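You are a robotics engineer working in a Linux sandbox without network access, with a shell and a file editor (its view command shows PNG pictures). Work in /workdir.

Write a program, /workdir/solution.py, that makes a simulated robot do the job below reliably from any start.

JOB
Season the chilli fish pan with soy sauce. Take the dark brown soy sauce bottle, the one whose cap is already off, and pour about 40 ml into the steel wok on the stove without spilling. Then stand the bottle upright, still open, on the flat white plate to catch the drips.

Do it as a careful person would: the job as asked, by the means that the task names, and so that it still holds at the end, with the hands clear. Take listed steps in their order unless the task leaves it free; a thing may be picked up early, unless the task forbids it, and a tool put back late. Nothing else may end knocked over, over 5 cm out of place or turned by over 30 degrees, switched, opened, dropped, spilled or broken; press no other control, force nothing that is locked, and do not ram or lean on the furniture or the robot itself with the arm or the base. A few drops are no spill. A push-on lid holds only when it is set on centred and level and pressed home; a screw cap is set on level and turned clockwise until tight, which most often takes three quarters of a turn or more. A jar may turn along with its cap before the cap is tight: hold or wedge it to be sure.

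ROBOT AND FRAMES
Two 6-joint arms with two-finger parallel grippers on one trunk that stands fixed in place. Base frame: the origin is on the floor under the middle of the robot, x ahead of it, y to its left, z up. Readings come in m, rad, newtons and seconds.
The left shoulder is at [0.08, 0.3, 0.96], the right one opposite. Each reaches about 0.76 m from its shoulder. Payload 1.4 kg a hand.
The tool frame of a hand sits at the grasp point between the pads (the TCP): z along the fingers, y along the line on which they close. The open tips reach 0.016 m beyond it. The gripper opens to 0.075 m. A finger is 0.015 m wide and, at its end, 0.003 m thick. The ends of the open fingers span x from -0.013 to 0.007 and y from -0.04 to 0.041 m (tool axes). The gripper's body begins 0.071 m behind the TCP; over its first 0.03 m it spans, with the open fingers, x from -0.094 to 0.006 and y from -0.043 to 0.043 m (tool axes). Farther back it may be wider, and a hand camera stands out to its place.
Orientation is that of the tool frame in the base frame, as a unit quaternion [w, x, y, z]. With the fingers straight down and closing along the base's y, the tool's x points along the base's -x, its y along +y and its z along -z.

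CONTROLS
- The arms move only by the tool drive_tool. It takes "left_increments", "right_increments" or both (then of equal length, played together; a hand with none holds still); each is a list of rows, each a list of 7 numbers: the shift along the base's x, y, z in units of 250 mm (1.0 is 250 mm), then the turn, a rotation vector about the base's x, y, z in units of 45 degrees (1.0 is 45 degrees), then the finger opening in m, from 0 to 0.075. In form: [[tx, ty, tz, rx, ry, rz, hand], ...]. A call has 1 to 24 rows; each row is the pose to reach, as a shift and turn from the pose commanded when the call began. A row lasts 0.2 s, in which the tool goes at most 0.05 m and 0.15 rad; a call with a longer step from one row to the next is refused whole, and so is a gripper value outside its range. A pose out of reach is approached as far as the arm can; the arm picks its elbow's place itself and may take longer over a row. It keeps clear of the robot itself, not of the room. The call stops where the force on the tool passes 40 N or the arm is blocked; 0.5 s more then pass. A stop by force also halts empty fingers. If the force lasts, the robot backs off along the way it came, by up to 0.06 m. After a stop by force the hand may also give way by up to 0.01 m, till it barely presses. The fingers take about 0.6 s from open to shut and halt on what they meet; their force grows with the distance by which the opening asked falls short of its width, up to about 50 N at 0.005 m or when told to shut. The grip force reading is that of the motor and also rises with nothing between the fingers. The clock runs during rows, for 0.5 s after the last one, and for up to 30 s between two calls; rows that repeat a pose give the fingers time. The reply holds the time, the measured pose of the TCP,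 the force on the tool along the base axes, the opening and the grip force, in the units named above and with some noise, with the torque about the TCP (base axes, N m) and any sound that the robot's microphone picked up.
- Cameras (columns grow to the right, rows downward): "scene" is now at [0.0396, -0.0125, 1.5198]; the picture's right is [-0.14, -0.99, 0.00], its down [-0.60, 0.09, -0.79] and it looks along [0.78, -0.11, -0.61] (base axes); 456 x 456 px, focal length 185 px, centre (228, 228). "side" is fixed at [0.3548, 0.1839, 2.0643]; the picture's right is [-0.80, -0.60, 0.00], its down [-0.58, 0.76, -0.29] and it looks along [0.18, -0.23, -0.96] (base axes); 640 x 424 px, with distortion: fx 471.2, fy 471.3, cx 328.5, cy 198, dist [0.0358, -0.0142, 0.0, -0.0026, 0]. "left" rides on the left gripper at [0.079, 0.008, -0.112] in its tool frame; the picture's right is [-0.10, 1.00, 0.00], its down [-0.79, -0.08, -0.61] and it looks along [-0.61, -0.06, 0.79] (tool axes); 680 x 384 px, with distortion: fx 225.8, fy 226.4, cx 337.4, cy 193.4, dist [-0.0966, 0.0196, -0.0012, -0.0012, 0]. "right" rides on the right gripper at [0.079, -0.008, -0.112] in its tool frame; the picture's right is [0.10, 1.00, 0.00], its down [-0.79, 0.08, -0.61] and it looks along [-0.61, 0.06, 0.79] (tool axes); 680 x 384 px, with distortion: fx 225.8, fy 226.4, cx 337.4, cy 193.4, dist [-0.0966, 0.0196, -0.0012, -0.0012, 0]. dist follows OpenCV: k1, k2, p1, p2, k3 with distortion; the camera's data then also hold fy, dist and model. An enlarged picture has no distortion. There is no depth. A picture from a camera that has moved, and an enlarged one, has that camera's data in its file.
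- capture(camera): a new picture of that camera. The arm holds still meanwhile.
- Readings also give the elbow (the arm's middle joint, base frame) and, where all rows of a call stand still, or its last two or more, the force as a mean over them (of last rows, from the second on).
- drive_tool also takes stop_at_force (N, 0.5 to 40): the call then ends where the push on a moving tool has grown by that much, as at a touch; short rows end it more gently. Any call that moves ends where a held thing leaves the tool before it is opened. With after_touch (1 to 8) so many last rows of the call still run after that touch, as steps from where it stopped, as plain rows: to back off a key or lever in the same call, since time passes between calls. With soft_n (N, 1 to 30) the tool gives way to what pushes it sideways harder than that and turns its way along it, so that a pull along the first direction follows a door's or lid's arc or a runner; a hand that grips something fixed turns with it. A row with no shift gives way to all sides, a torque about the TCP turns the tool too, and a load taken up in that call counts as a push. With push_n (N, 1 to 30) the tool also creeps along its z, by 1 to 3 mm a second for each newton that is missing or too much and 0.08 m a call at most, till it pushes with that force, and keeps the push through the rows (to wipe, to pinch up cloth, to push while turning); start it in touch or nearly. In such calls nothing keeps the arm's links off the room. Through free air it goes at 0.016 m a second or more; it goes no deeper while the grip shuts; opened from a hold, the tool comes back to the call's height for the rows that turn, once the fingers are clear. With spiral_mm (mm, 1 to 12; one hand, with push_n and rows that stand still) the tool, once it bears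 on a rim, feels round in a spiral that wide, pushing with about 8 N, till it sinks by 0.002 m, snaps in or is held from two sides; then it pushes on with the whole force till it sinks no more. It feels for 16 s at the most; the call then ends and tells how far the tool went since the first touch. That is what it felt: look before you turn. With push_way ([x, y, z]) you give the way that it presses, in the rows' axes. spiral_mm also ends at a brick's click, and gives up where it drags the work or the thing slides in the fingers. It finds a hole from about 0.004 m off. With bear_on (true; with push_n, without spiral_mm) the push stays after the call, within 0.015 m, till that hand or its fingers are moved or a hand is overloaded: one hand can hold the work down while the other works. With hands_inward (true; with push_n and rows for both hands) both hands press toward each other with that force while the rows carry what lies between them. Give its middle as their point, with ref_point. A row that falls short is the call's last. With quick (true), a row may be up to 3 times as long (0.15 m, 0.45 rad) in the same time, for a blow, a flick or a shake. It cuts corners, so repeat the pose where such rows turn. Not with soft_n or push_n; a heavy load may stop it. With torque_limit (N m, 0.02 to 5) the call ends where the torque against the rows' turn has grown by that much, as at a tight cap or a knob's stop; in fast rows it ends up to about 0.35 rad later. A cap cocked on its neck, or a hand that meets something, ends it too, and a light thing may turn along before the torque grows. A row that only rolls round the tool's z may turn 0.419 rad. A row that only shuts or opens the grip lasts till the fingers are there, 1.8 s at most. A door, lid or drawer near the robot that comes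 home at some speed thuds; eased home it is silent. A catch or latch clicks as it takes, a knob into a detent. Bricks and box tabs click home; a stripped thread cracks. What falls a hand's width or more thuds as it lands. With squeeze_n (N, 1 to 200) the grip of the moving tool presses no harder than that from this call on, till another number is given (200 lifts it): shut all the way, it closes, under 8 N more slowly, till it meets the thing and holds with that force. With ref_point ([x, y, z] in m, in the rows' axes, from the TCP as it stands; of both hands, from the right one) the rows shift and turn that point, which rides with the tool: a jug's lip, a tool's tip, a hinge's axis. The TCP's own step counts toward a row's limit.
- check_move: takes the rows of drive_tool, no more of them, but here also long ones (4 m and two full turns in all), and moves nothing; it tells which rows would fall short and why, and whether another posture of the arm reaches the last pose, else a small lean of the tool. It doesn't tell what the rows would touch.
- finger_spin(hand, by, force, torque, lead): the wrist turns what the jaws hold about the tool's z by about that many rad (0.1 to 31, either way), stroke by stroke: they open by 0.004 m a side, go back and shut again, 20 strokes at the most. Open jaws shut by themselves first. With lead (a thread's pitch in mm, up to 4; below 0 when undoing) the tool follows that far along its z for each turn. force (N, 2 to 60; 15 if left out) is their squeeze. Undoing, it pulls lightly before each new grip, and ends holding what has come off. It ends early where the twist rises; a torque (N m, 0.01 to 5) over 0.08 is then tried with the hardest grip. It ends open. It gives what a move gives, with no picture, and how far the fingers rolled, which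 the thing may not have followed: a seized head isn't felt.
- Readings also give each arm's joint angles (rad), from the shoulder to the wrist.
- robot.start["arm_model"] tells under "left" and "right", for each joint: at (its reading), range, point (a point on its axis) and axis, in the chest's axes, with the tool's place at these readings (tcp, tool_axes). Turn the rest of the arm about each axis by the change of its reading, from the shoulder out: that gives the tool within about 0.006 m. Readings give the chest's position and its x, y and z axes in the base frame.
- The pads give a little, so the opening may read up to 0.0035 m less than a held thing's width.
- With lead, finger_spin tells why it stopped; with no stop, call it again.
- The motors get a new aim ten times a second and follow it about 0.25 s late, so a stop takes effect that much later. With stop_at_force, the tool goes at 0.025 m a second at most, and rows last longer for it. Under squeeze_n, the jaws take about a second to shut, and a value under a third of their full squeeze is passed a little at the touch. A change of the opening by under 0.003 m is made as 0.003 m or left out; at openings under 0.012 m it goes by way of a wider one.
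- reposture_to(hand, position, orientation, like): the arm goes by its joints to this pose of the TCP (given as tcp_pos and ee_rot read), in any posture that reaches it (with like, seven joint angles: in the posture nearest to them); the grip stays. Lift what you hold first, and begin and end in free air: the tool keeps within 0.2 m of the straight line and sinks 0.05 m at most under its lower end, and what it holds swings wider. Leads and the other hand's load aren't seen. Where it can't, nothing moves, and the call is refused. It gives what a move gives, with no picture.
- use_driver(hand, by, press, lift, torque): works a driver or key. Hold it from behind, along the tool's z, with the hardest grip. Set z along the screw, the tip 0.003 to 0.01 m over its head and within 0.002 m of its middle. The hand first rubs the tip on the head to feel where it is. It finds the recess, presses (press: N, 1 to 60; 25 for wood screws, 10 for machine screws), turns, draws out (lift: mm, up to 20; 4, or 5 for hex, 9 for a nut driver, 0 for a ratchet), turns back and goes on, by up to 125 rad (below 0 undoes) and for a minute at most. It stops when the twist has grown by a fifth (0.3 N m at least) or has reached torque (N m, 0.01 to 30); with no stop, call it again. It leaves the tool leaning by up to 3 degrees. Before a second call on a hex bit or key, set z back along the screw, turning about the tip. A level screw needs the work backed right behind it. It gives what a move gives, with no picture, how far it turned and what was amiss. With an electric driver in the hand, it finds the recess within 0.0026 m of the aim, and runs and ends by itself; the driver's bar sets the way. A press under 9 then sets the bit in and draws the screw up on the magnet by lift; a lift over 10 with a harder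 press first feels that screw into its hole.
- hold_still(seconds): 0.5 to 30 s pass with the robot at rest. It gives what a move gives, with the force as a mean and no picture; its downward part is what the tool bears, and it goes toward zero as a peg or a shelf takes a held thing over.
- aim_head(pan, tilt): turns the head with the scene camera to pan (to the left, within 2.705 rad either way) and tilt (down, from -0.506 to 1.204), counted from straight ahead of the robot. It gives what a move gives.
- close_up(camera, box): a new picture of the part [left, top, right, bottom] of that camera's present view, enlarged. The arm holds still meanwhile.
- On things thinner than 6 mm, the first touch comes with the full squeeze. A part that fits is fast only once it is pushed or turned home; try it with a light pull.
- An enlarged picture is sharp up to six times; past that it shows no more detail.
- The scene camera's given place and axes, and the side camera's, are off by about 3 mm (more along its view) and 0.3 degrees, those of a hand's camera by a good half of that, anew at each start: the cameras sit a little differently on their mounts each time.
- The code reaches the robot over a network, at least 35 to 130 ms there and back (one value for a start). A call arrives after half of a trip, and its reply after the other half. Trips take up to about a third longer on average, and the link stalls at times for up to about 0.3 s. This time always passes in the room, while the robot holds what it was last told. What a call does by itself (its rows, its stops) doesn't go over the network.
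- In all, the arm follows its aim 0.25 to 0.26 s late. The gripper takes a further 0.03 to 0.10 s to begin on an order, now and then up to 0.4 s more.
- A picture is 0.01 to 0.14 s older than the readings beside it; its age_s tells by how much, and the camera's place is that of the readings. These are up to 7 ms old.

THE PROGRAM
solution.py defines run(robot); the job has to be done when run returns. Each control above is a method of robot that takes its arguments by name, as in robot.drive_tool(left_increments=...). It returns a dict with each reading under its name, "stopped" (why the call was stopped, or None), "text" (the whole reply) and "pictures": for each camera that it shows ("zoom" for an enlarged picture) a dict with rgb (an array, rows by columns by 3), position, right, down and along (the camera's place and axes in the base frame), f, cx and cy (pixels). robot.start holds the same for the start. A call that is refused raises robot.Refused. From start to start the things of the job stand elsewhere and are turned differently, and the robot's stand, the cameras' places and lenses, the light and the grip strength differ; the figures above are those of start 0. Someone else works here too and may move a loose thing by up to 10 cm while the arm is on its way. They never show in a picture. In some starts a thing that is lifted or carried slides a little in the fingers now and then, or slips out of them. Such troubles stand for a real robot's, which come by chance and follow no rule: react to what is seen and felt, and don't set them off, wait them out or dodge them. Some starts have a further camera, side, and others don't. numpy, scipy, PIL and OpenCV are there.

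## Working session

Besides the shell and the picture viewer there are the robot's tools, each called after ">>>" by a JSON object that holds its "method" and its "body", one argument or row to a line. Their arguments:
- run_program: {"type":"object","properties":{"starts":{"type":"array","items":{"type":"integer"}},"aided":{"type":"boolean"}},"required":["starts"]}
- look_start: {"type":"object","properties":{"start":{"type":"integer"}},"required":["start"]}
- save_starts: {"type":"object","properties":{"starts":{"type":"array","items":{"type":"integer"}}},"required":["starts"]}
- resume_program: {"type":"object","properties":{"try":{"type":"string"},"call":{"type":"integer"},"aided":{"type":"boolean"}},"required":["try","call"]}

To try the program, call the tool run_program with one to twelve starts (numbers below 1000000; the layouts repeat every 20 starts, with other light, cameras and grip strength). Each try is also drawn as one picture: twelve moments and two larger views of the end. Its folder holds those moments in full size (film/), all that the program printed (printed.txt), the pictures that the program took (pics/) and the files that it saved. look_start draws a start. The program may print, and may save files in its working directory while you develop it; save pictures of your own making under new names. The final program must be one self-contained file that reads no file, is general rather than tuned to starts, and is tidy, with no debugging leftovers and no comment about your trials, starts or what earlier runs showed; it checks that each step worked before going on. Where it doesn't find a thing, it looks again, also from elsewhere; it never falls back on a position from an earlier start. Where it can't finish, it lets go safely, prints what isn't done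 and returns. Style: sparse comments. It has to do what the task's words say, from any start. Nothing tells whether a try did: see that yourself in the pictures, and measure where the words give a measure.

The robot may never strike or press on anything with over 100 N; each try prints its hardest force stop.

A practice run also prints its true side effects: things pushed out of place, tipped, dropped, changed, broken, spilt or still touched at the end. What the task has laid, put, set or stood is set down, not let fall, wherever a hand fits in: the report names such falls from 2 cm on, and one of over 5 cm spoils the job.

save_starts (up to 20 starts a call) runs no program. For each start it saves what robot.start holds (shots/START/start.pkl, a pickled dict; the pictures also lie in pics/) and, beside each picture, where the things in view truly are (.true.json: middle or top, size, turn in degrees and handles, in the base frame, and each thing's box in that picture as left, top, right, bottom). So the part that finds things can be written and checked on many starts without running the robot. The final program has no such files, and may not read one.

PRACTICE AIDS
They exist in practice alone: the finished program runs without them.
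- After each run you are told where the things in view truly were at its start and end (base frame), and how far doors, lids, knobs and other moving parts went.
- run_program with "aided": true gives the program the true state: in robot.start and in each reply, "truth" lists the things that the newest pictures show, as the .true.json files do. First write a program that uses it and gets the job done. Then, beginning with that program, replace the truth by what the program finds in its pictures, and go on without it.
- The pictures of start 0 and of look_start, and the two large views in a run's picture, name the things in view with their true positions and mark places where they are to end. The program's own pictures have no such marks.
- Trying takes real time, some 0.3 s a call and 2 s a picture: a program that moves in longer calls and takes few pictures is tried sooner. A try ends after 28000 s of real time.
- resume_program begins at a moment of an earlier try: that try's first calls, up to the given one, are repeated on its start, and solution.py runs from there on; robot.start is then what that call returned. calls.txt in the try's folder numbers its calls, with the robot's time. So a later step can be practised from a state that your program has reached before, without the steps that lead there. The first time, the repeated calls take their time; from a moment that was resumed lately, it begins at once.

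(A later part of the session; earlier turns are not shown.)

```bash
cd /workdir && cat src/a_base.py src/c_arm.py
```

```text
"""Pour about 40 ml of soy sauce into the wok, then stand the open bottle on the white plate."""
import cv2
import numpy as np
from scipy.ndimage import gaussian_filter1d, grey_opening, maximum_filter, maximum_filter1d
from scipy.optimize import brentq, least_squares
from scipy.spatial.transform import Rotation

UP = np.array([0.0, 0.0, 1.0])
DOSE_ML, ENOUGH_ML = 40.0, 36.0

# Sizes and heights of the things, in m; heights on the bottle count from its foot.
COUNTER = 0.91
PLATE_R, FLAT_R, PLATE_TOP, PLATE_FLOOR = 0.1, 0.068, 0.929, 0.916
WOK_R, WOK_RIM = 0.149, 1.116
HANDLES_R, HANDLES_TOP = 0.2, 1.131
BOTTLE_R, BOTTLE_H, MOUTH_R = 0.026, 0.168, 0.0116
STRIPES = np.array([0.031, 0.0895])
BORE = ([0.003, 0.095, 0.103, 0.118, 0.133, 0.145, BOTTLE_H],
        [0.023, 0.023, 0.0221, 0.0179, 0.0137, MOUTH_R, MOUTH_R])
SAUCE_R, SAUCE_FLOOR = 0.0218, 0.0048

GRIP_H, GRIP_PITCH, STAND_OFF = 0.075, np.radians(21), 0.085
OPEN, PARK_R, PARK_Z, OVER_Z, CARRY_Z = 0.075, 0.25, 1.17, 1.115, 1.05

# Balls (x, y, z, radius) that outline the hand, its camera and the wrist, in tool axes.
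HAND = np.array(
    [[x, y, z, 0.003] for x in (-0.094, -0.044, 0.006) for y in (-0.043, 0.043) for z in (-0.071, -0.11)]
    + [[x, y, z, 0.003] for x, z in ((-0.003, 0.014), (-0.05, -0.03), (0.006, -0.03)) for y in (-0.04, 0.04)]
    + [[0.079, 0, -0.117, 0.02], [0.03, 0, -0.125, 0.012], [-0.1, 0, -0.1, 0.018],
       [-0.044, 0, -0.135, 0.036], [-0.044, 0, -0.17, 0.042]])


class Failed(Exception):
    """The job can't go on."""


class Blocked(Failed):
    """The arm has met something."""


class Slipped(Exception):
    """The bottle has slid too far in the fingers, or out of them."""


# ---------------------------------------------------------------- geometry

def norm(v):
    return np.linalg.norm(v, axis=-1)


def unit(v):
    v = np.asarray(v, float)
    return v / norm(v)[..., None]


def rot(v):
    return Rotation.from_rotvec(v).as_matrix()


def rotvec(R):
    return Rotation.from_matrix(R).as_rotvec()


def heading(angle):
    return np.stack([np.cos(angle), np.sin(angle), np.zeros_like(angle)], -1)


def at_height(p, z):
    return np.array([p[0], p[1], z])


def angle_between(a, b):
    return np.arccos(np.clip(a @ b, -1, 1))


def segment_distance(points, a, b):
    t = np.clip((points - a) @ (b - a) / ((b - a) @ (b - a)), 0, 1)
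    return norm(points - a - t[..., None] * (b - a))


def along_sight(view, point, z):
    """The point at height z that the camera sees in line with this one."""
    return view.pos + (point - view.pos) * (z - view.pos[2]) / (point[2] - view.pos[2])


def side_grip(azimuth):
    """Tool axes for taking an upright bottle from the side."""
    z = heading(azimuth) * np.cos(GRIP_PITCH) - UP * np.sin(GRIP_PITCH)
    y = np.cross(UP, heading(azimuth))
    return np.column_stack([np.cross(y, z), y, z])


# The bottle's foot and axis in tool axes, as it is meant to sit in the hand.
GRIP = side_grip(0.0).T @ [-0.003, 0.0, -GRIP_H], side_grip(0.0).T @ UP


# ---------------------------------------------------------------- pictures

class View:
    """A picture with its camera."""

    def __init__(self, picture):
        self.img = np.asarray(picture["rgb"], np.float32)
        self.size = np.array(self.img.shape[1::-1])
        self.pos = np.array(picture["position"], float)
        self.axes = Rotation.from_matrix(np.column_stack([picture[k] for k in ("right", "down", "along")])).as_matrix()
        self.f = np.array([picture["f"], picture.get("fy", picture["f"])])
        self.c = np.array([picture["cx"], picture["cy"]]) - 0.5
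        self.dist = picture.get("dist")

    def project(self, points):
        d = (np.asarray(points) - self.pos) @ self.axes
        n = d[..., :2] / np.maximum(d[..., 2:], 1e-3)
        if self.dist is not None:
            k1, k2, p1, p2, k3 = self.dist
            x, y = n[..., 0], n[..., 1]
            r2 = np.minimum(x * x + y * y, 4.0)
            k = 1 + r2 * (k1 + r2 * (k2 + r2 * k3))
            n = np.stack([x * k + 2 * p1 * x * y + p2 * (r2 + 2 * x * x),
                          y * k + 2 * p2 * x * y + p1 * (r2 + 2 * y * y)], -1)
        return n * self.f + self.c

    def rays(self, uv):
        n = (uv - self.c) / self.f
        if self.dist is not None:
            n = cv2.undistortPoints(n[:, None], np.eye(3), np.asarray(self.dist, float))[:, 0]
        return unit(np.c_[n, np.ones(len(n))] @ self.axes.T)

    def inside(self, uv, margin=1):
        return ((uv > margin) & (uv < self.size - 1 - margin)).all(-1)

    def log_gray(self, blur=0.0):
        gray = self.img.mean(2)
        return np.log((cv2.GaussianBlur(gray, (0, 0), blur) if blur else gray) + 8)


def sample(img, uv):
    n = uv.size // 2
    grid = np.zeros((-(-n // 1000) * 1000, 2), np.float32)
    grid[:n] = uv.reshape(-1, 2)
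    out = cv2.remap(img, grid.reshape(-1, 1000, 2), None, cv2.INTER_LINEAR, borderMode=cv2.BORDER_REPLICATE)
    return out.reshape((-1,) + img.shape[2:])[:n].reshape(uv.shape[:-1] + img.shape[2:])


def lattice(centre, directions, spans, steps):
    ticks = [np.arange(-span, span + 1e-6, step) for span, step in zip(spans, steps)]
    return centre + np.stack(np.meshgrid(*ticks, indexing="ij"), -1) @ np.array(directions)


def workspace(z, step):
    return lattice([0.52, 0.0, z], np.eye(3)[:2], (0.38, 0.85), (step, step))


def peaks(grid, score, size, count):
    """The best local maxima, as (score, point)."""
    found = np.flatnonzero(score == maximum_filter(score, size))
    found = found[np.argsort(-score.ravel()[found])[:count]]
    return list(zip(score.ravel()[found], grid.reshape(-1, 3)[found]))


# ---------------------------------------------------------------- looking round

class Eyes:
    """Finds things with the head's camera, and with the side camera where there is one."""

    def __init__(self, robot):
        self.robot = robot
        self.pan = robot.start["head pan, tilt"][0]
        self.views = {c: View(p) for c, p in robot.start["pictures"].items() if c in ("scene", "side")}

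    def outlooks(self, thorough):
        yield "scene"
        if thorough:
            if "side" in self.views:
                yield "side"
            for turn in (0.5, -0.5, 0.0):
                self.robot.aim_head(pan=self.pan + turn, tilt=0.75)
                yield "scene"

    def zoom(self, camera, points):
        view = self.views[camera]
        uv = view.project(points)
        half = np.clip(np.ptp(uv, axis=0).max() / 2, view.size.min() / 12, view.size.min() / 2)
        middle = np.clip((uv.min(0) + uv.max(0)) / 2, half, view.size - half)
        box = [int(round(v)) for v in (*(middle - half), *(middle + half))]
        return View(self.robot.close_up(camera=camera, box=box)["pictures"]["zoom"])

    def search(self, guesses, confirm, near, thorough):
        if near is not None and (found := confirm("scene", near)) is not None:
            return found
        for camera in self.outlooks(thorough):
            self.views[camera] = View(self.robot.capture(camera=camera)["pictures"][camera])
            for guess in guesses(self.views[camera]):
                if (near is None or norm(guess - near) < 0.25) and (found := confirm(camera, guess)) is not None:
                    return found
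        return None

    def bottle(self, near=None, thorough=True):
        """Foot of the standing bottle."""
        def confirm(camera, guess):
            view = self.zoom(camera, guess[None] + 0.06 * UP)
            found = find_bottle(view, guess, UP, (0.11, 0.11, 0), (0.0005, 0.001, 1), lean=0.005)
            if found and abs(found[0][2] - COUNTER) < 0.05 and found[1][2] > 0.99 and looks_like_soy(view, *found):
                return along_sight(view, found[0], guess[2])

        return self.search(bottle_guesses, confirm, near, thorough)

    def plate(self, near=None, thorough=True):
        """Middle of the plate's rim."""
        def confirm(camera, guess):
            view = self.zoom(camera, guess + (PLATE_R + 0.1) * ring(8))
            centre, share = fit_disc(view, guess, PLATE_R, 0.11)
            inner, outer = (sample(view.log_gray(2), view.project(centre + k * PLATE_R * ring(40))) for k in (0.6, 1.2))
            if share > 0.35 and np.mean(inner - outer > 0.5) > 0.35:
                return centre

        return self.search(lambda view: disc_guesses(view, PLATE_R, PLATE_TOP), confirm, near, thorough)

    def wok(self, near=None, thorough=True):
        """Middle of the wok's rim."""
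        def confirm(camera, guess):
            centre, share = fit_disc(self.zoom(camera, guess + 0.25 * ring(8)), guess, WOK_R, 0.08)
            if share > 0.4:
                return centre

        return self.search(lambda view: disc_guesses(view, WOK_R, WOK_RIM), confirm, near, thorough)

    def skimmer(self, wok):
        """The way that the skimmer in the wok points."""
        def confirm(camera, centre):
            return find_skimmer(self.zoom(camera, centre + 0.25 * ring(8)), centre)

        return self.search(lambda view: [wok], confirm, wok, True)


class Wok:
    def __init__(self, centre, skimmer_way):
        self.centre, self.skimmer_way = centre, skimmer_way
        self.skimmer = skimmer_points(centre, skimmer_way, [-0.03, 0.26])

    def clearance(self, balls):
        """Room between each ball and the wok with its stove, the skimmer or the counter."""
        points = balls[:, :3]
        out, above = norm(points[:, :2] - self.centre[:2]) - HANDLES_R, points[:, 2] - HANDLES_TOP
        room = np.where((out > 0) & (above > 0), np.hypot(out, above), np.maximum(out, above))
        room = np.minimum(room, segment_distance(points, *self.skimmer) - 0.025)
        return np.minimum(room, points[:, 2] - COUNTER) - balls[:, 3]


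# ---------------------------------------------------------------- arm

class Arm:
    """One arm. Its q and its poses are the true ones: the readings plus offsets learnt by sight."""

    def __init__(self, robot, side):
        self.robot, self.side = robot, side
        start = robot.start
        model, chest, origin = start["arm_model"][side], np.array(start["chest axes"]).T, start["chest position"]
        self.used = np.flatnonzero(norm(np.array(model["axis"])) > 0.5)
        self.zero = np.array(model["at"])[self.used]
        self.low, self.high = np.array(model["range"])[self.used].T
        self.points = np.array(model["point"])[self.used] @ chest.T + origin
        self.axes = unit(np.array(model["axis"])[self.used] @ chest.T)
        self.tcp = chest @ model["tcp"] + origin
        self.tool = Rotation.from_matrix(chest @ np.array(model["tool_axes"]).T).as_matrix()
        self.offset, self.shift, self.sightings = np.zeros(6), np.zeros(3), []
        self.opening, self.held, self.least_gap = OPEN, None, 0.0
        self.note(start)
        (p, R), self.camera = self.fk(self.read)[:2], View(start["pictures"][side])
        self.camera.pos, self.camera.axes = R.T @ (self.camera.pos - p), R.T @ self.camera.axes

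    @property
    def q(self):
        return self.read + self.offset

    def fk(self, q):
        """TCP, tool axes, and each joint's point and axis."""
        R, shift, points, axes = np.eye(3), self.shift, [], []
        for point, axis, turn in zip(self.points, self.axes, rot(self.axes * (q - self.zero)[:, None])):
            points.append(R @ point + shift)
            axes.append(R @ axis)
            shift, R = shift + R @ (point - turn @ point), R @ turn
        return R @ self.tcp + shift, R @ self.tool, np.array(points), np.array(axes)

    def ik(self, p, R):
        q = self.posture(p)
        for _ in range(60):
            p0, R0, points, axes = self.fk(q)
            error = np.r_[p - p0, 0.25 * rotvec(R @ R0.T)]
            if norm(error) < 2e-4:
                return q
            J = np.vstack([np.cross(axes, p0 - points).T, 0.25 * axes.T])
            step = np.linalg.solve(J.T @ J + 1e-4 * np.eye(6), J.T @ error)
            q = np.clip(q + step * min(1, 0.4 / np.abs(step).max()), self.low + self.offset, self.high + self.offset)
        return None

    def in_reach(self, p, R, way=None):
        """The pose, drawn toward the shoulder (or along the way given) till it is well within reach."""
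        way = -heading(self.azimuth(p)) if way is None else way
        shifts = (d for d in np.arange(0, 0.125, 0.01) if self.ik(p + (d - 0.015) * way, R) is not None)
        return p + next(shifts, 0.0) * way, R

    def azimuth(self, p):
        return np.arctan2(p[1] - self.points[0, 1], p[0] - self.points[0, 0])

    def heading(self):
        x, y, _ = self.fk(self.q)[1][:, 2]
        return np.arctan2(y, x)

    def posture(self, p):
        """A posture that points toward p, elbow up."""
        return np.array([self.azimuth(p) * self.axes[0, 2], 0.2, 1.7, 0.0, np.pi / 2, 0.0])

    def placed(self, bottle, q=None):
        """A bottle's foot and axis from tool axes into the base frame."""
        p, R = self.fk(self.q if q is None else q)[:2]
        return p + R @ bottle[0], R @ bottle[1]

    def in_tool(self, foot, axis):
        p, R = self.fk(self.q)[:2]
        return R.T @ (foot - p), R.T @ axis

    def balls(self, q):
        p, R, points, _ = self.fk(q)
        forearm = np.c_[np.linspace(points[2], points[3], 7), np.full(7, 0.04)]
        parts = [np.c_[p + HAND[:, :3] @ R.T, HAND[:, 3]], forearm]
        if self.held:
            middles = self.held[0] + np.outer([0.012, 0.05, 0.1, 0.155], self.held[1])
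            parts.append(np.c_[p + middles @ R.T, [0.028, 0.026, 0.026, 0.017]])
        return np.vstack(parts)

    def learn(self, seen, foot):
        """Fit the offsets so that the bottle seen from the hand stands upright at this foot."""
        self.sightings = self.sightings[-2:] + [(self.read, seen, foot)]

        def misfit(x):
            parts = [x[:6] / np.radians([1.5, 0.9, 3, 6, 3, 9]), x[6:] / 0.03]
            for read, bottle, place in self.sightings:
                f, a = self.placed(bottle, read + x[:6])
                parts += [(f - self.shift + x[6:] - place) / [0.012, 0.012, 0.008], a[:2] / 0.05]
            return np.concatenate(parts)

        x = least_squares(misfit, np.r_[self.offset, self.shift], loss="cauchy", x_scale=0.01).x
        self.offset, self.shift = x[:6], x[6:]

    def look(self, around=None):
        """A picture from the hand, enlarged round some points if given; all in tool axes."""
        if around is None:
            view = View(self.robot.capture(camera=self.side)["pictures"][self.side])
        else:
            uv = np.clip(self.camera.project(around), 0, self.camera.size)
            box = [int(v) for v in (*uv.min(0), *uv.max(0))]
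            view = View(self.robot.close_up(camera=self.side, box=box)["pictures"]["zoom"])
        view.pos, view.axes = self.camera.pos, self.camera.axes
        return view

    def note(self, reply):
        self.read = np.array(reply[self.side + "_joint angles"])[self.used]
        self.gap = reply[self.side + "_finger_gap"]
        stopped = reply.get("stopped") or ""
        if self.held and (self.gap < self.least_gap or "left the tool" in stopped):
            # The gap tells how far up the shoulder or neck the fingers now are.
            height = np.interp(self.gap, [0.023, 0.029, 0.038, 0.047, 0.048], [0.155, 0.133, 0.118, 0.103, GRIP_H])
            foot, axis = self.held
            self.held = (foot - (height + foot @ axis) * axis, axis) if self.gap > 0.015 else None
            self.least_gap = self.gap - 0.004
            raise Slipped
        if stopped:
            raise Blocked(f"the arm was stopped ({stopped})")

    def take(self, bottle):
        self.held, self.least_gap = bottle, self.gap - 0.003

    def wait(self, seconds):
        self.note(self.robot.hold_still(seconds=seconds))

    def drive(self, poses, **options):
        """Drive through poses as they are to read."""
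        p0, R0 = self.fk(self.read)[:2]
        for first in range(0, len(poses), 24):
            part = poses[first:first + 24]
            rows = [np.r_[(p - p0) / 0.25, rotvec(R @ R0.T) / (np.pi / 4), self.opening].tolist() for p, R in part]
            self.note(self.robot.drive_tool(**{self.side + "_increments": rows}, **options))
            p0, R0 = part[-1]

    def sweep(self, pose_at, pace, joint_step=0.0):
        """Drive along pose_at(0..1), easing in and out."""
        marks = [pose_at(t) for t in np.linspace(0, 1, 21)]
        need = max(max(norm(p - p0) / 0.04, norm(rotvec(R @ R0.T)) / 0.12, joint_step / 0.12)
                   for (p0, R0), (p, R) in zip(marks, marks[1:]))
        count = max(1, int(np.ceil(20 * need * 1.5 / pace)))
        t = np.arange(1, count + 1) / count
        self.drive([pose_at(s) for s in t * t * (3 - 2 * t)])

    def follow(self, path, pace=1.0, retries=2):
        """Follow path(0..1) in joint space."""
        marks = np.array([path(t) for t in np.linspace(0, 1, 21)])
        try:
            self.sweep(lambda t: self.fk(path(t) - self.offset)[:2], pace, np.abs(np.diff(marks, axis=0)).max())
        except Blocked as stop:
            # With the elbow nearly straight, the soft arm can sag enough to be taken for blocked in free air.
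            if "blocked" not in str(stop) or self.q[2] > 0.8 or not retries:
                raise
            print("The stretched arm sagged; raising it again.")
            done = norm(marks - self.q).argmin() / 20
            sag = self.q - path(done)
            self.follow(lambda t: path(done + t * (1 - done)) + (1 - t) ** 3 * sag, 0.3, retries - 1)

    def turn_joints(self, change, pace=1.0):
        q = self.q
        self.follow(lambda t: q + t * change, pace)

    def settle_at(self, goal):
        """Let the soft joints come to rest, and edge them toward the goal; the hand may stay a little high."""
        for _ in range(4):
            self.wait(0.8)
            error = self.fk(goal)[0] - self.fk(self.q)[0]
            if norm(error[:2]) < 0.008 and -0.02 < error[2] < 0.007:
                return
            self.turn_joints(0.6 * (goal - self.q), 0.15)

    def line(self, p, R, pace=1.0):
        q = self.ik(p, R)
        if q is None:
            raise Failed(f"the {self.side} arm doesn't reach {np.round(p, 2)}")
        (p0, R0), (p1, R1) = self.fk(self.read)[:2], self.fk(q - self.offset)[:2]
        self.sweep(lambda t: (p0 + t * (p1 - p0), rot(t * rotvec(R1 @ R0.T)) @ R0), pace)

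    def fingers(self, opening):
        self.opening = opening
        self.drive([self.fk(self.read)[:2]] * 5)


# ---------------------------------------------------------------- planning

def park_pose(arm, azimuth, radius=PARK_R):
    return at_height(arm.points[0] + radius * heading(azimuth), PARK_Z), side_grip(azimuth)


def upright_pose(bottle, foot, azimuth):
    """The tool's pose that has the bottle (given in tool axes) standing at the foot."""
    R = side_grip(azimuth) @ rot(np.cross(bottle[1], GRIP[1]))
    return foot - R @ bottle[0], R


def carry_pose(arm, bottle, foot, azimuth, way=None):
    return arm.in_reach(*upright_pose(bottle, at_height(foot, CARRY_Z), azimuth), way)


def best_azimuth(arm, bottle, foot, wok):
    """The hand's heading at a standing place that keeps it clear of the stove on its way in and out."""
    def worth(turn):
        azimuth, room = arm.azimuth(foot) + turn, 0.04
        p, R = upright_pose(bottle, foot, azimuth)
        for pose in ((p, R), (p - STAND_OFF * R[:, 2], R), carry_pose(arm, bottle, foot, azimuth)):
            q = arm.ik(*pose)
            if q is None:
                return -1.0
            room = min(room, wok.clearance(arm.balls(q) + [0, 0, 0.03, 0]).min())
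        return room - 0.02 * abs(turn)

    return arm.azimuth(foot) + max((0.0, -0.2, 0.2, -0.4, 0.4), key=worth)


def plan_pour(arm, wok):
    """Joint angles with the bottle nearly level and its lip over the wok, and the wrist's turn that tilts it on."""
    hand_side = np.sign(arm.azimuth(arm.fk(arm.q)[0]) - arm.azimuth(wok.centre))
    roll = hand_side * np.sign(arm.axes[5] @ arm.tool[:, 2]) * np.eye(6)[5]
    front = unit(UP - arm.held[1][2] * arm.held[1])
    head, across = at_height(wok.skimmer[0], WOK_RIM), unit(np.cross(UP, wok.skimmer[1] - wok.skimmer[0]))
    across *= np.sign(across @ (arm.fk(arm.q)[0] - wok.centre))

    def cost(q):
        foot, axis = arm.placed(arm.held, q)
        lip = foot + BOTTLE_H * axis
        landing = at_height(lip + 0.01 * axis, WOK_RIM)
        off = norm(landing - wok.centre)
        to_skimmer = min((landing - head) @ across - 0.008, norm(landing - head) - 0.05)
        room = np.concatenate([wok.clearance(arm.balls(q + turn * roll)) - margin
                               for turn, margin in ((-0.3, 0.032), (0.0, 0.025), (0.12, 0.025))])
        return np.r_[200 * (axis[2] - 0.07), 25 * ((arm.fk(q)[1] @ front)[2] + 0.07), 20 * (lip[2] - 1.18),
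                     8 * off, 100 * max(0, off - 0.08), 60 * max(0, 0.025 - to_skimmer),
                     5 * max(0, 0.95 - q[2]), 40 * max(0, 0.68 - q[2]), 0.4 * (q[4] - np.pi / 2),
                     150 * np.minimum(0, room), 10 * np.maximum(0, np.r_[arm.low + 0.25 - q, q - arm.high + 0.25])]

    starts = [arm.posture(wok.centre) + 1.5 * roll + [0, 0.2, -0.3, 0, yaw, 0] for yaw in (-0.4, 0.4)]
    q = min((least_squares(cost, q, max_nfev=40) for q in starts), key=lambda fit: fit.cost).x
    foot, axis = arm.placed(arm.held, q)
    if norm((foot + BOTTLE_H * axis - wok.centre)[:2]) > WOK_R - 0.018 or wok.clearance(arm.balls(q)).min() < 0.008:
        raise Failed("the arm doesn't reach over the wok")
    return q, roll


def plan_route(arm, goal, wok):
    """A curve in joint space that keeps clear of the wok and tilts the bottle no further than at its ends."""
    start, steps = arm.q, np.linspace(0, 1, 14)[1:-1, None]

    def curve(knots, t):
        return (1 - t) ** 3 * start + 3 * t * (1 - t) * ((1 - t) * knots[:6] + t * knots[6:]) + t ** 3 * goal

    def room(q):
        return wok.clearance(arm.balls(q))

    def tilt(q):
        return angle_between(arm.placed(arm.held or GRIP, q)[1], UP)

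    need = np.minimum(0.045, np.minimum(room(start) + 0.08 * steps, room(goal) + 0.08 * (1 - steps)))
    most, straight = max(tilt(start), tilt(goal)), np.r_[2 * start + goal, start + 2 * goal] / 3

    def cost(knots):
        path = curve(knots, steps)
        return np.r_[knots - straight, 100 * np.maximum(0, need - [room(q) for q in path]).ravel(),
                     [10 * max(0, tilt(q) - most) for q in path],
                     10 * np.maximum(0, min(0.8, start[2], goal[2]) - path[:, 2]),
                     10 * np.maximum(0, np.r_[arm.low + 0.1 - path, path - arm.high + 0.1]).ravel()]

    knots = least_squares(cost, straight, max_nfev=15).x
    return lambda t: curve(knots, t)
```

```bash
cd /workdir && cat src/d_job.py
```

```text
# ---------------------------------------------------------------- the job

class Job:
    def __init__(self, robot):
        self.robot, self.eyes = robot, Eyes(robot)
        self.arm = self.bottle = self.plate = self.wok = None
        self.full, self.poured, self.on_plate = None, 0.0, False

    def run(self):
        self.survey()
        for _ in range(8):
            try:
                self.pick_up()
                if self.poured < ENOUGH_ML:
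                    self.pour()
                self.stand_on_plate()
            except Slipped:
                print("The bottle slid in the fingers; taking it anew.")
                self.put_back()
            self.bottle = self.find(self.eyes.bottle, self.bottle, "the bottle standing")
            self.plate = self.find(self.eyes.plate, self.plate, "the plate")
            self.on_plate = self.lies_on_plate(self.bottle)
            if self.on_plate and self.poured >= ENOUGH_ML:
                return
        raise Failed("the bottle doesn't stay in the fingers")

    def find(self, finder, near, name):
        """Look for a thing; if it doesn't show, swing the raised arm aside and look again."""
        found = finder(near)
        for swing in (0.3, -0.3) if self.arm else ():
            if found is None:
                change = swing * np.eye(6)[0]
                if self.wok is None or self.wok.clearance(self.arm.balls(self.arm.q + change)).min() > 0.03:
                    self.arm.turn_joints(change, 0.6)
                    found = finder(near)
                    self.arm.turn_joints(-change, 0.6)
        if found is None:
            raise Failed(f"I can't find {name}")
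        return found

    def survey(self):
        arms = [Arm(self.robot, side) for side in ("left", "right")]
        self.bottle, self.plate, wok = self.eyes.bottle(), self.eyes.plate(), self.eyes.wok(thorough=False)
        if self.bottle is None or self.plate is None:
            for arm in arms:
                self.park(arm)
            self.bottle = self.find(self.eyes.bottle, self.bottle, "the bottle")
            self.plate = self.find(self.eyes.plate, self.plate, "the plate")
        goals = [(self.bottle, 0.0), (self.plate, 0.0)] + ([] if wok is None else [(wok, 0.15)])
        arm = self.arm = min(arms, key=lambda arm: max(norm((p - arm.points[0])[:2]) - short for p, short in goals))
        self.park(arm)
        # Swung across the chest, the arm hides nothing of the stove.
        arm.turn_joints(arm.ik(*park_pose(arm, -1.1 * np.sign(arm.points[0, 1]), 0.32)) - arm.q)
        wok = self.find(self.eyes.wok, wok, "the wok")
        self.wok = Wok(wok, self.find(self.eyes.skimmer, wok, "the skimmer"))

    @staticmethod
    def park(arm):
        arm.line(*park_pose(arm, arm.azimuth(arm.fk(arm.q)[0])))

    def back_off(self):
        """Draw the open fingers back from the bottle, and raise them."""
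        p, R = self.arm.fk(self.arm.q)[0], side_grip(self.arm.heading())
        back = next((p - d * R[:, 2] for d in (STAND_OFF, 0.05) if self.arm.ik(p - d * R[:, 2], R) is not None), p)
        self.arm.line(back, R, 0.6)
        self.rise()

    def rise(self):
        p = self.arm.fk(self.arm.q)[0]
        self.arm.line(*self.arm.in_reach(at_height(p, max(p[2], PARK_Z)), side_grip(self.arm.heading())))

    def let_go(self):
        arm = self.arm
        arm.held = None
        arm.fingers(OPEN)
        if arm.placed(GRIP)[1][2] > 0.9:
            self.back_off()
            self.park(arm)
        else:
            arm.follow(plan_route(arm, arm.ik(*park_pose(arm, arm.azimuth(self.bottle))), self.wok), 0.6)

    def sight_bottle(self, expected):
        """The bottle as the hand's camera sees it, in tool axes, or None."""
        view = self.arm.look()
        *pose, share = fit_bottle(view, *expected, 0.1)
        if share > 0.75:
            return pose
        return find_bottle(view, *expected, (0.035, 0.042, 0.045), (0.005, 0.0035, 0.0013), (-0.1, -0.033, 0.033, 0.1))

    def pick_up(self):
        arm = self.arm
        for _ in range(6):
            azimuth = best_azimuth(arm, GRIP, self.bottle, self.wok)
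            if not self.come_over(azimuth):
                continue
            try:
                held = self.close_in(azimuth) and self.grasp()
            except Blocked:
                held = None
                self.rise()
            if held:
                arm.take(held)
                self.on_plate = False
                return arm.line(*carry_pose(arm, held, arm.placed(held)[0], azimuth, -UP), 0.5)
            self.back_off()
            self.bottle = self.find(self.eyes.bottle, self.bottle, "the bottle")
        raise Failed("I can't get hold of the bottle")

    def come_over(self, azimuth):
        """Bring the hand above the place from which it closes in; tells whether the bottle has stayed put."""
        p, R = upright_pose(GRIP, self.bottle, azimuth)
        before, over = self.bottle, p - STAND_OFF * R[:, 2]
        self.arm.line(*self.arm.in_reach(at_height(over, PARK_Z), R))
        self.bottle = self.find(self.eyes.bottle, before, "the bottle")
        if norm(self.bottle - before) < 0.015:
            self.arm.line(at_height(over, OVER_Z), R)
            seen = self.eyes.bottle(self.bottle, thorough=False)
            if seen is None:
                self.rise()
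                seen = self.find(self.eyes.bottle, self.bottle, "the bottle")
            self.bottle = seen
        return norm(self.bottle - before) < 0.015

    def grasp(self):
        """Shut the fingers; gives the bottle as it sits in them, or opens them again."""
        self.arm.fingers(0.0)
        if 0.045 < self.arm.gap < 0.056 and (held := self.sight_bottle(GRIP)):
            return held
        self.arm.fingers(OPEN)

    def close_in(self, azimuth):
        """Bring the open fingers round the bottle, steering by the hand's camera."""
        arm, foot = self.arm, self.bottle
        if norm((foot - self.plate)[:2]) < PLATE_R:
            self.bottle = at_height(foot, PLATE_FLOOR)
        for stand_off, tolerance in ((STAND_OFF, 0.015), (0.04, 0.008), (0.0, 0.004)):
            for _ in range(3):
                p, R = upright_pose(GRIP, foot, azimuth)
                arm.line(p - stand_off * R[:, 2], R, 0.6)
                seen = self.sight_bottle(arm.in_tool(foot, UP))
                if seen is None or norm((arm.placed(seen)[0] - self.bottle)[:2]) > 0.03:
                    return False
                arm.learn(seen, self.bottle)
                foot = arm.placed(seen)[0]
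                error = seen[0] + GRIP_H * (seen[1] - GRIP[1]) - GRIP[0] - [0, 0, stand_off]
                if norm(error * [0.6, 1, 0.6]) < tolerance:
                    break
        return norm(error * [0.6, 1, 0.6]) < 0.009

    def check_grip(self, for_pouring=False):
        """Follow the bottle if it has slid in the fingers; tells how far it went."""
        old, moved = self.arm.held, 0.0
        if new := self.sight_bottle(old):
            # The pads fix the bottle between them, so only a slide in their plane is taken over.
            foot, axis = (np.array([n[0], o[1], n[2]]) for n, o in zip(new, old))
            moved = max(norm(foot - old[0] + height * (axis - old[1])) for height in (0, BOTTLE_H))
            if moved > 0.002:
                self.arm.held = foot, unit(axis)
        foot, axis = self.arm.held
        if for_pouring and (-foot @ axis > GRIP_H + 0.018 or angle_between(axis, GRIP[1]) > 0.25):
            raise Slipped
        return moved

    def tilt(self):
        return angle_between(self.arm.placed(self.arm.held)[1], UP)

    def reach_over_wok(self):
        """Bring the lip over the wok, with the bottle not yet tilted enough to pour; gives the turn that tilts it."""
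        arm = self.arm
        self.check_grip(for_pouring=True)
        for _ in range(3):
            q, roll = plan_pour(arm, self.wok)
            goal = q - 0.3 * roll
            arm.follow(plan_route(arm, goal, self.wok), 0.6)
            arm.settle_at(goal)
            seen = self.eyes.wok(self.wok.centre, thorough=False)
            wok_moved = seen is not None and norm(seen - self.wok.centre) > 0.015
            if wok_moved:
                self.wok = Wok(seen, self.wok.skimmer_way)
            if self.check_grip(for_pouring=True) < 0.008 and not wok_moved:
                break
        return roll

    def gauge(self, settle):
        """The ml in the tilted bottle, or None."""
        self.arm.wait(settle)
        self.check_grip(for_pouring=True)
        foot, axis = self.arm.held
        corners = lattice(foot + 0.014 * axis, [axis, [0, 1, 0]], (0.022, 0.034), (0.044, 0.068)).reshape(-1, 3)
        return see_sauce(self.arm.look(corners), foot, axis, self.arm.in_tool(UP, UP)[1])

    def tilt_to(self, tilt, roll):
        self.arm.turn_joints((tilt - self.tilt()) * roll, 0.4)

    def gauge_below_brim(self, ml, margins, roll):
        """The ml in the bottle, taken at several tilts that let nothing out; the guess given counts as one reading."""
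        readings = [ml]
        for margin in np.radians(margins):
            self.tilt_to(brim_tilt(np.median(readings)) - margin, roll)
            if (reading := self.gauge(1.2)) is not None:
                readings.append(reading)
        return np.median(readings)

    def pour(self):
        roll = self.reach_over_wok()
        carrying_tilt = self.tilt()
        try:
            self.dose(roll)
        finally:
            if self.arm.held:
                self.tilt_to(carrying_tilt, roll)
                self.arm.wait(2.0)

    def dose(self, roll):
        before, ml = None, self.gauge(0.8)
        while self.tilt() < np.radians(79) and (None in (before, ml) or abs(ml - before) > 10):
            self.tilt_to(self.tilt() + np.radians(2.5), roll)
            before, ml = ml, self.gauge(0.8)
        if ml is None:
            raise Failed("I can't see the sauce's level")
        ml = self.gauge_below_brim(ml, (5, 4, 3, 2), roll)
        self.full = self.full or ml
        self.poured = self.full - ml
        for _ in range(3):
            if self.poured >= ENOUGH_ML + 0.5 or ml < 5:
                break
            try:
                ml = self.trickle(ml, roll)
            finally:
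                self.arm.turn_joints(-0.06 * roll, 0.4)
            ml = self.gauge_below_brim(ml, (3, 4, 5, 4), roll)
            self.poured = self.full - ml
        print(f"Poured {self.poured:.0f} of {self.full:.0f} ml.")
        if self.poured < ENOUGH_ML:
            raise Failed("too little sauce came out")

    def trickle(self, ml, roll):
        """Tilt on in small steps, watching the level, till the dose has run out; gives the ml left."""
        limit, flow, lags = brim_tilt(self.full - DOSE_ML) + np.radians(3), 0.0, [np.radians(1.5)]
        self.tilt_to(brim_tilt(ml), roll)
        for _ in range(50):
            left = DOSE_ML - self.poured
            if left < 1.0 + flow / 2:
                break
            step = flow < np.clip(left / 5, 1.0, 4.0) and self.tilt() < limit
            if step:
                self.arm.turn_joints(np.radians(np.clip(left / 20, 0.3, 0.8)) * roll, 0.1)
            reading = self.gauge(0.8 if step else 0.6)
            if reading is not None and -10 < ml - reading < 20:
                lags.append(self.tilt() - brim_tilt(reading))
            else:
                reading = min(ml, brim_ml(self.tilt() - np.median(lags[-5:])))
            flow, ml = max(ml - reading, 0.0), reading
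            self.poured = self.full - ml
        return ml

    def hover(self, foot):
        """Carry the bottle upright to above a place; gives the hand's heading there."""
        self.check_grip()
        azimuth = best_azimuth(self.arm, self.arm.held, foot, self.wok)
        q = self.arm.ik(*carry_pose(self.arm, self.arm.held, foot, azimuth))
        if q is None:
            raise Failed(f"the arm doesn't reach {np.round(foot, 2)}")
        self.arm.follow(plan_route(self.arm, q, self.wok), 0.6)
        self.check_grip()
        return azimuth

    def stand_on_plate(self):
        arm = self.arm
        for _ in range(4):
            middle = at_height(self.plate, PLATE_FLOOR)
            azimuth = self.hover(middle)
            self.plate = self.find(self.eyes.plate, self.plate, "the plate")
            if norm((self.plate - middle)[:2]) > 0.02:
                continue
            p, R = upright_pose(arm.held, middle + 0.035 * UP, azimuth)
            short = arm.in_reach(p, R)[0] - p
            if norm(short) > FLAT_R - BOTTLE_R:
                raise Failed("the plate is out of reach")
            arm.line(p + short, R, 0.5)
            if (seen := self.eyes.plate(self.plate, thorough=False)) is not None:
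                self.plate = seen
            if norm((self.plate - middle)[:2]) < 0.02:
                return self.set_down(middle + short, azimuth)
            arm.line(*carry_pose(arm, arm.held, middle, azimuth), 0.5)
        raise Failed("the plate doesn't stay in its place")

    def set_down(self, spot, azimuth):
        """Lower the bottle till the hand stops following, then let go and draw back."""
        arm, stalls = self.arm, 0
        self.check_grip()
        if arm.placed(arm.held)[0][2] > spot[2] + 0.015:
            arm.line(*upright_pose(arm.held, spot + 0.015 * UP, azimuth), 0.3)
        for _ in range(30):
            height = arm.placed(arm.held)[0][2]
            arm.line(*upright_pose(arm.held, at_height(spot, height - 0.003), azimuth))
            lower = arm.placed(arm.held)[0][2]
            stalls = stalls + 1 if height - lower < 0.001 else 0
            if stalls >= (3 if lower < spot[2] + 0.01 else 5) or lower < spot[2] - 0.02:
                break
        self.bottle, self.on_plate = spot, self.lies_on_plate(spot)
        self.let_go()

    def put_back(self, plate_will_do=True):
        """Stand the bottle, however it hangs, where it came from or on the plate, and clear the hand."""
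        arm = self.arm
        while arm.held:
            try:
                foot = arm.placed(arm.held)[0]
                if norm((foot - self.bottle)[:2]) < 0.03:
                    self.set_down(at_height(foot, self.bottle[2]), arm.heading())
                elif plate_will_do and (self.poured >= ENOUGH_ML or self.plate_covers(self.bottle)):
                    self.stand_on_plate()
                else:
                    self.set_down(self.bottle, self.hover(self.bottle))
            except Slipped:
                continue
        if arm.opening < OPEN:
            self.let_go()

    def lies_on_plate(self, spot):
        return norm((spot - self.plate)[:2]) < FLAT_R - BOTTLE_R + 0.01

    def plate_covers(self, spot):
        self.plate = self.find(self.eyes.plate, self.plate, "the plate")
        return norm((self.plate - spot)[:2]) < PLATE_R + 0.04

    def give_up(self):
        """Leave the bottle standing and the hand clear."""
        for plate_will_do in (True, False) if self.arm else ():
            try:
                self.put_back(plate_will_do)
                return self.rise()
            except (Failed, self.robot.Refused) as trouble:
                print(f"Trouble in standing the bottle down: {trouble}.")


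def run(robot):
    job = Job(robot)
    try:
        job.run()
        print("Done: the bottle stands open on the plate.")
    except (Failed, robot.Refused) as trouble:
        job.give_up()
        print(f"Not done: {trouble}. Poured {job.poured:.0f} of {DOSE_ML:.0f} ml;",
              "the bottle is on the plate." if job.on_plate else "the bottle is not on the plate.")
```

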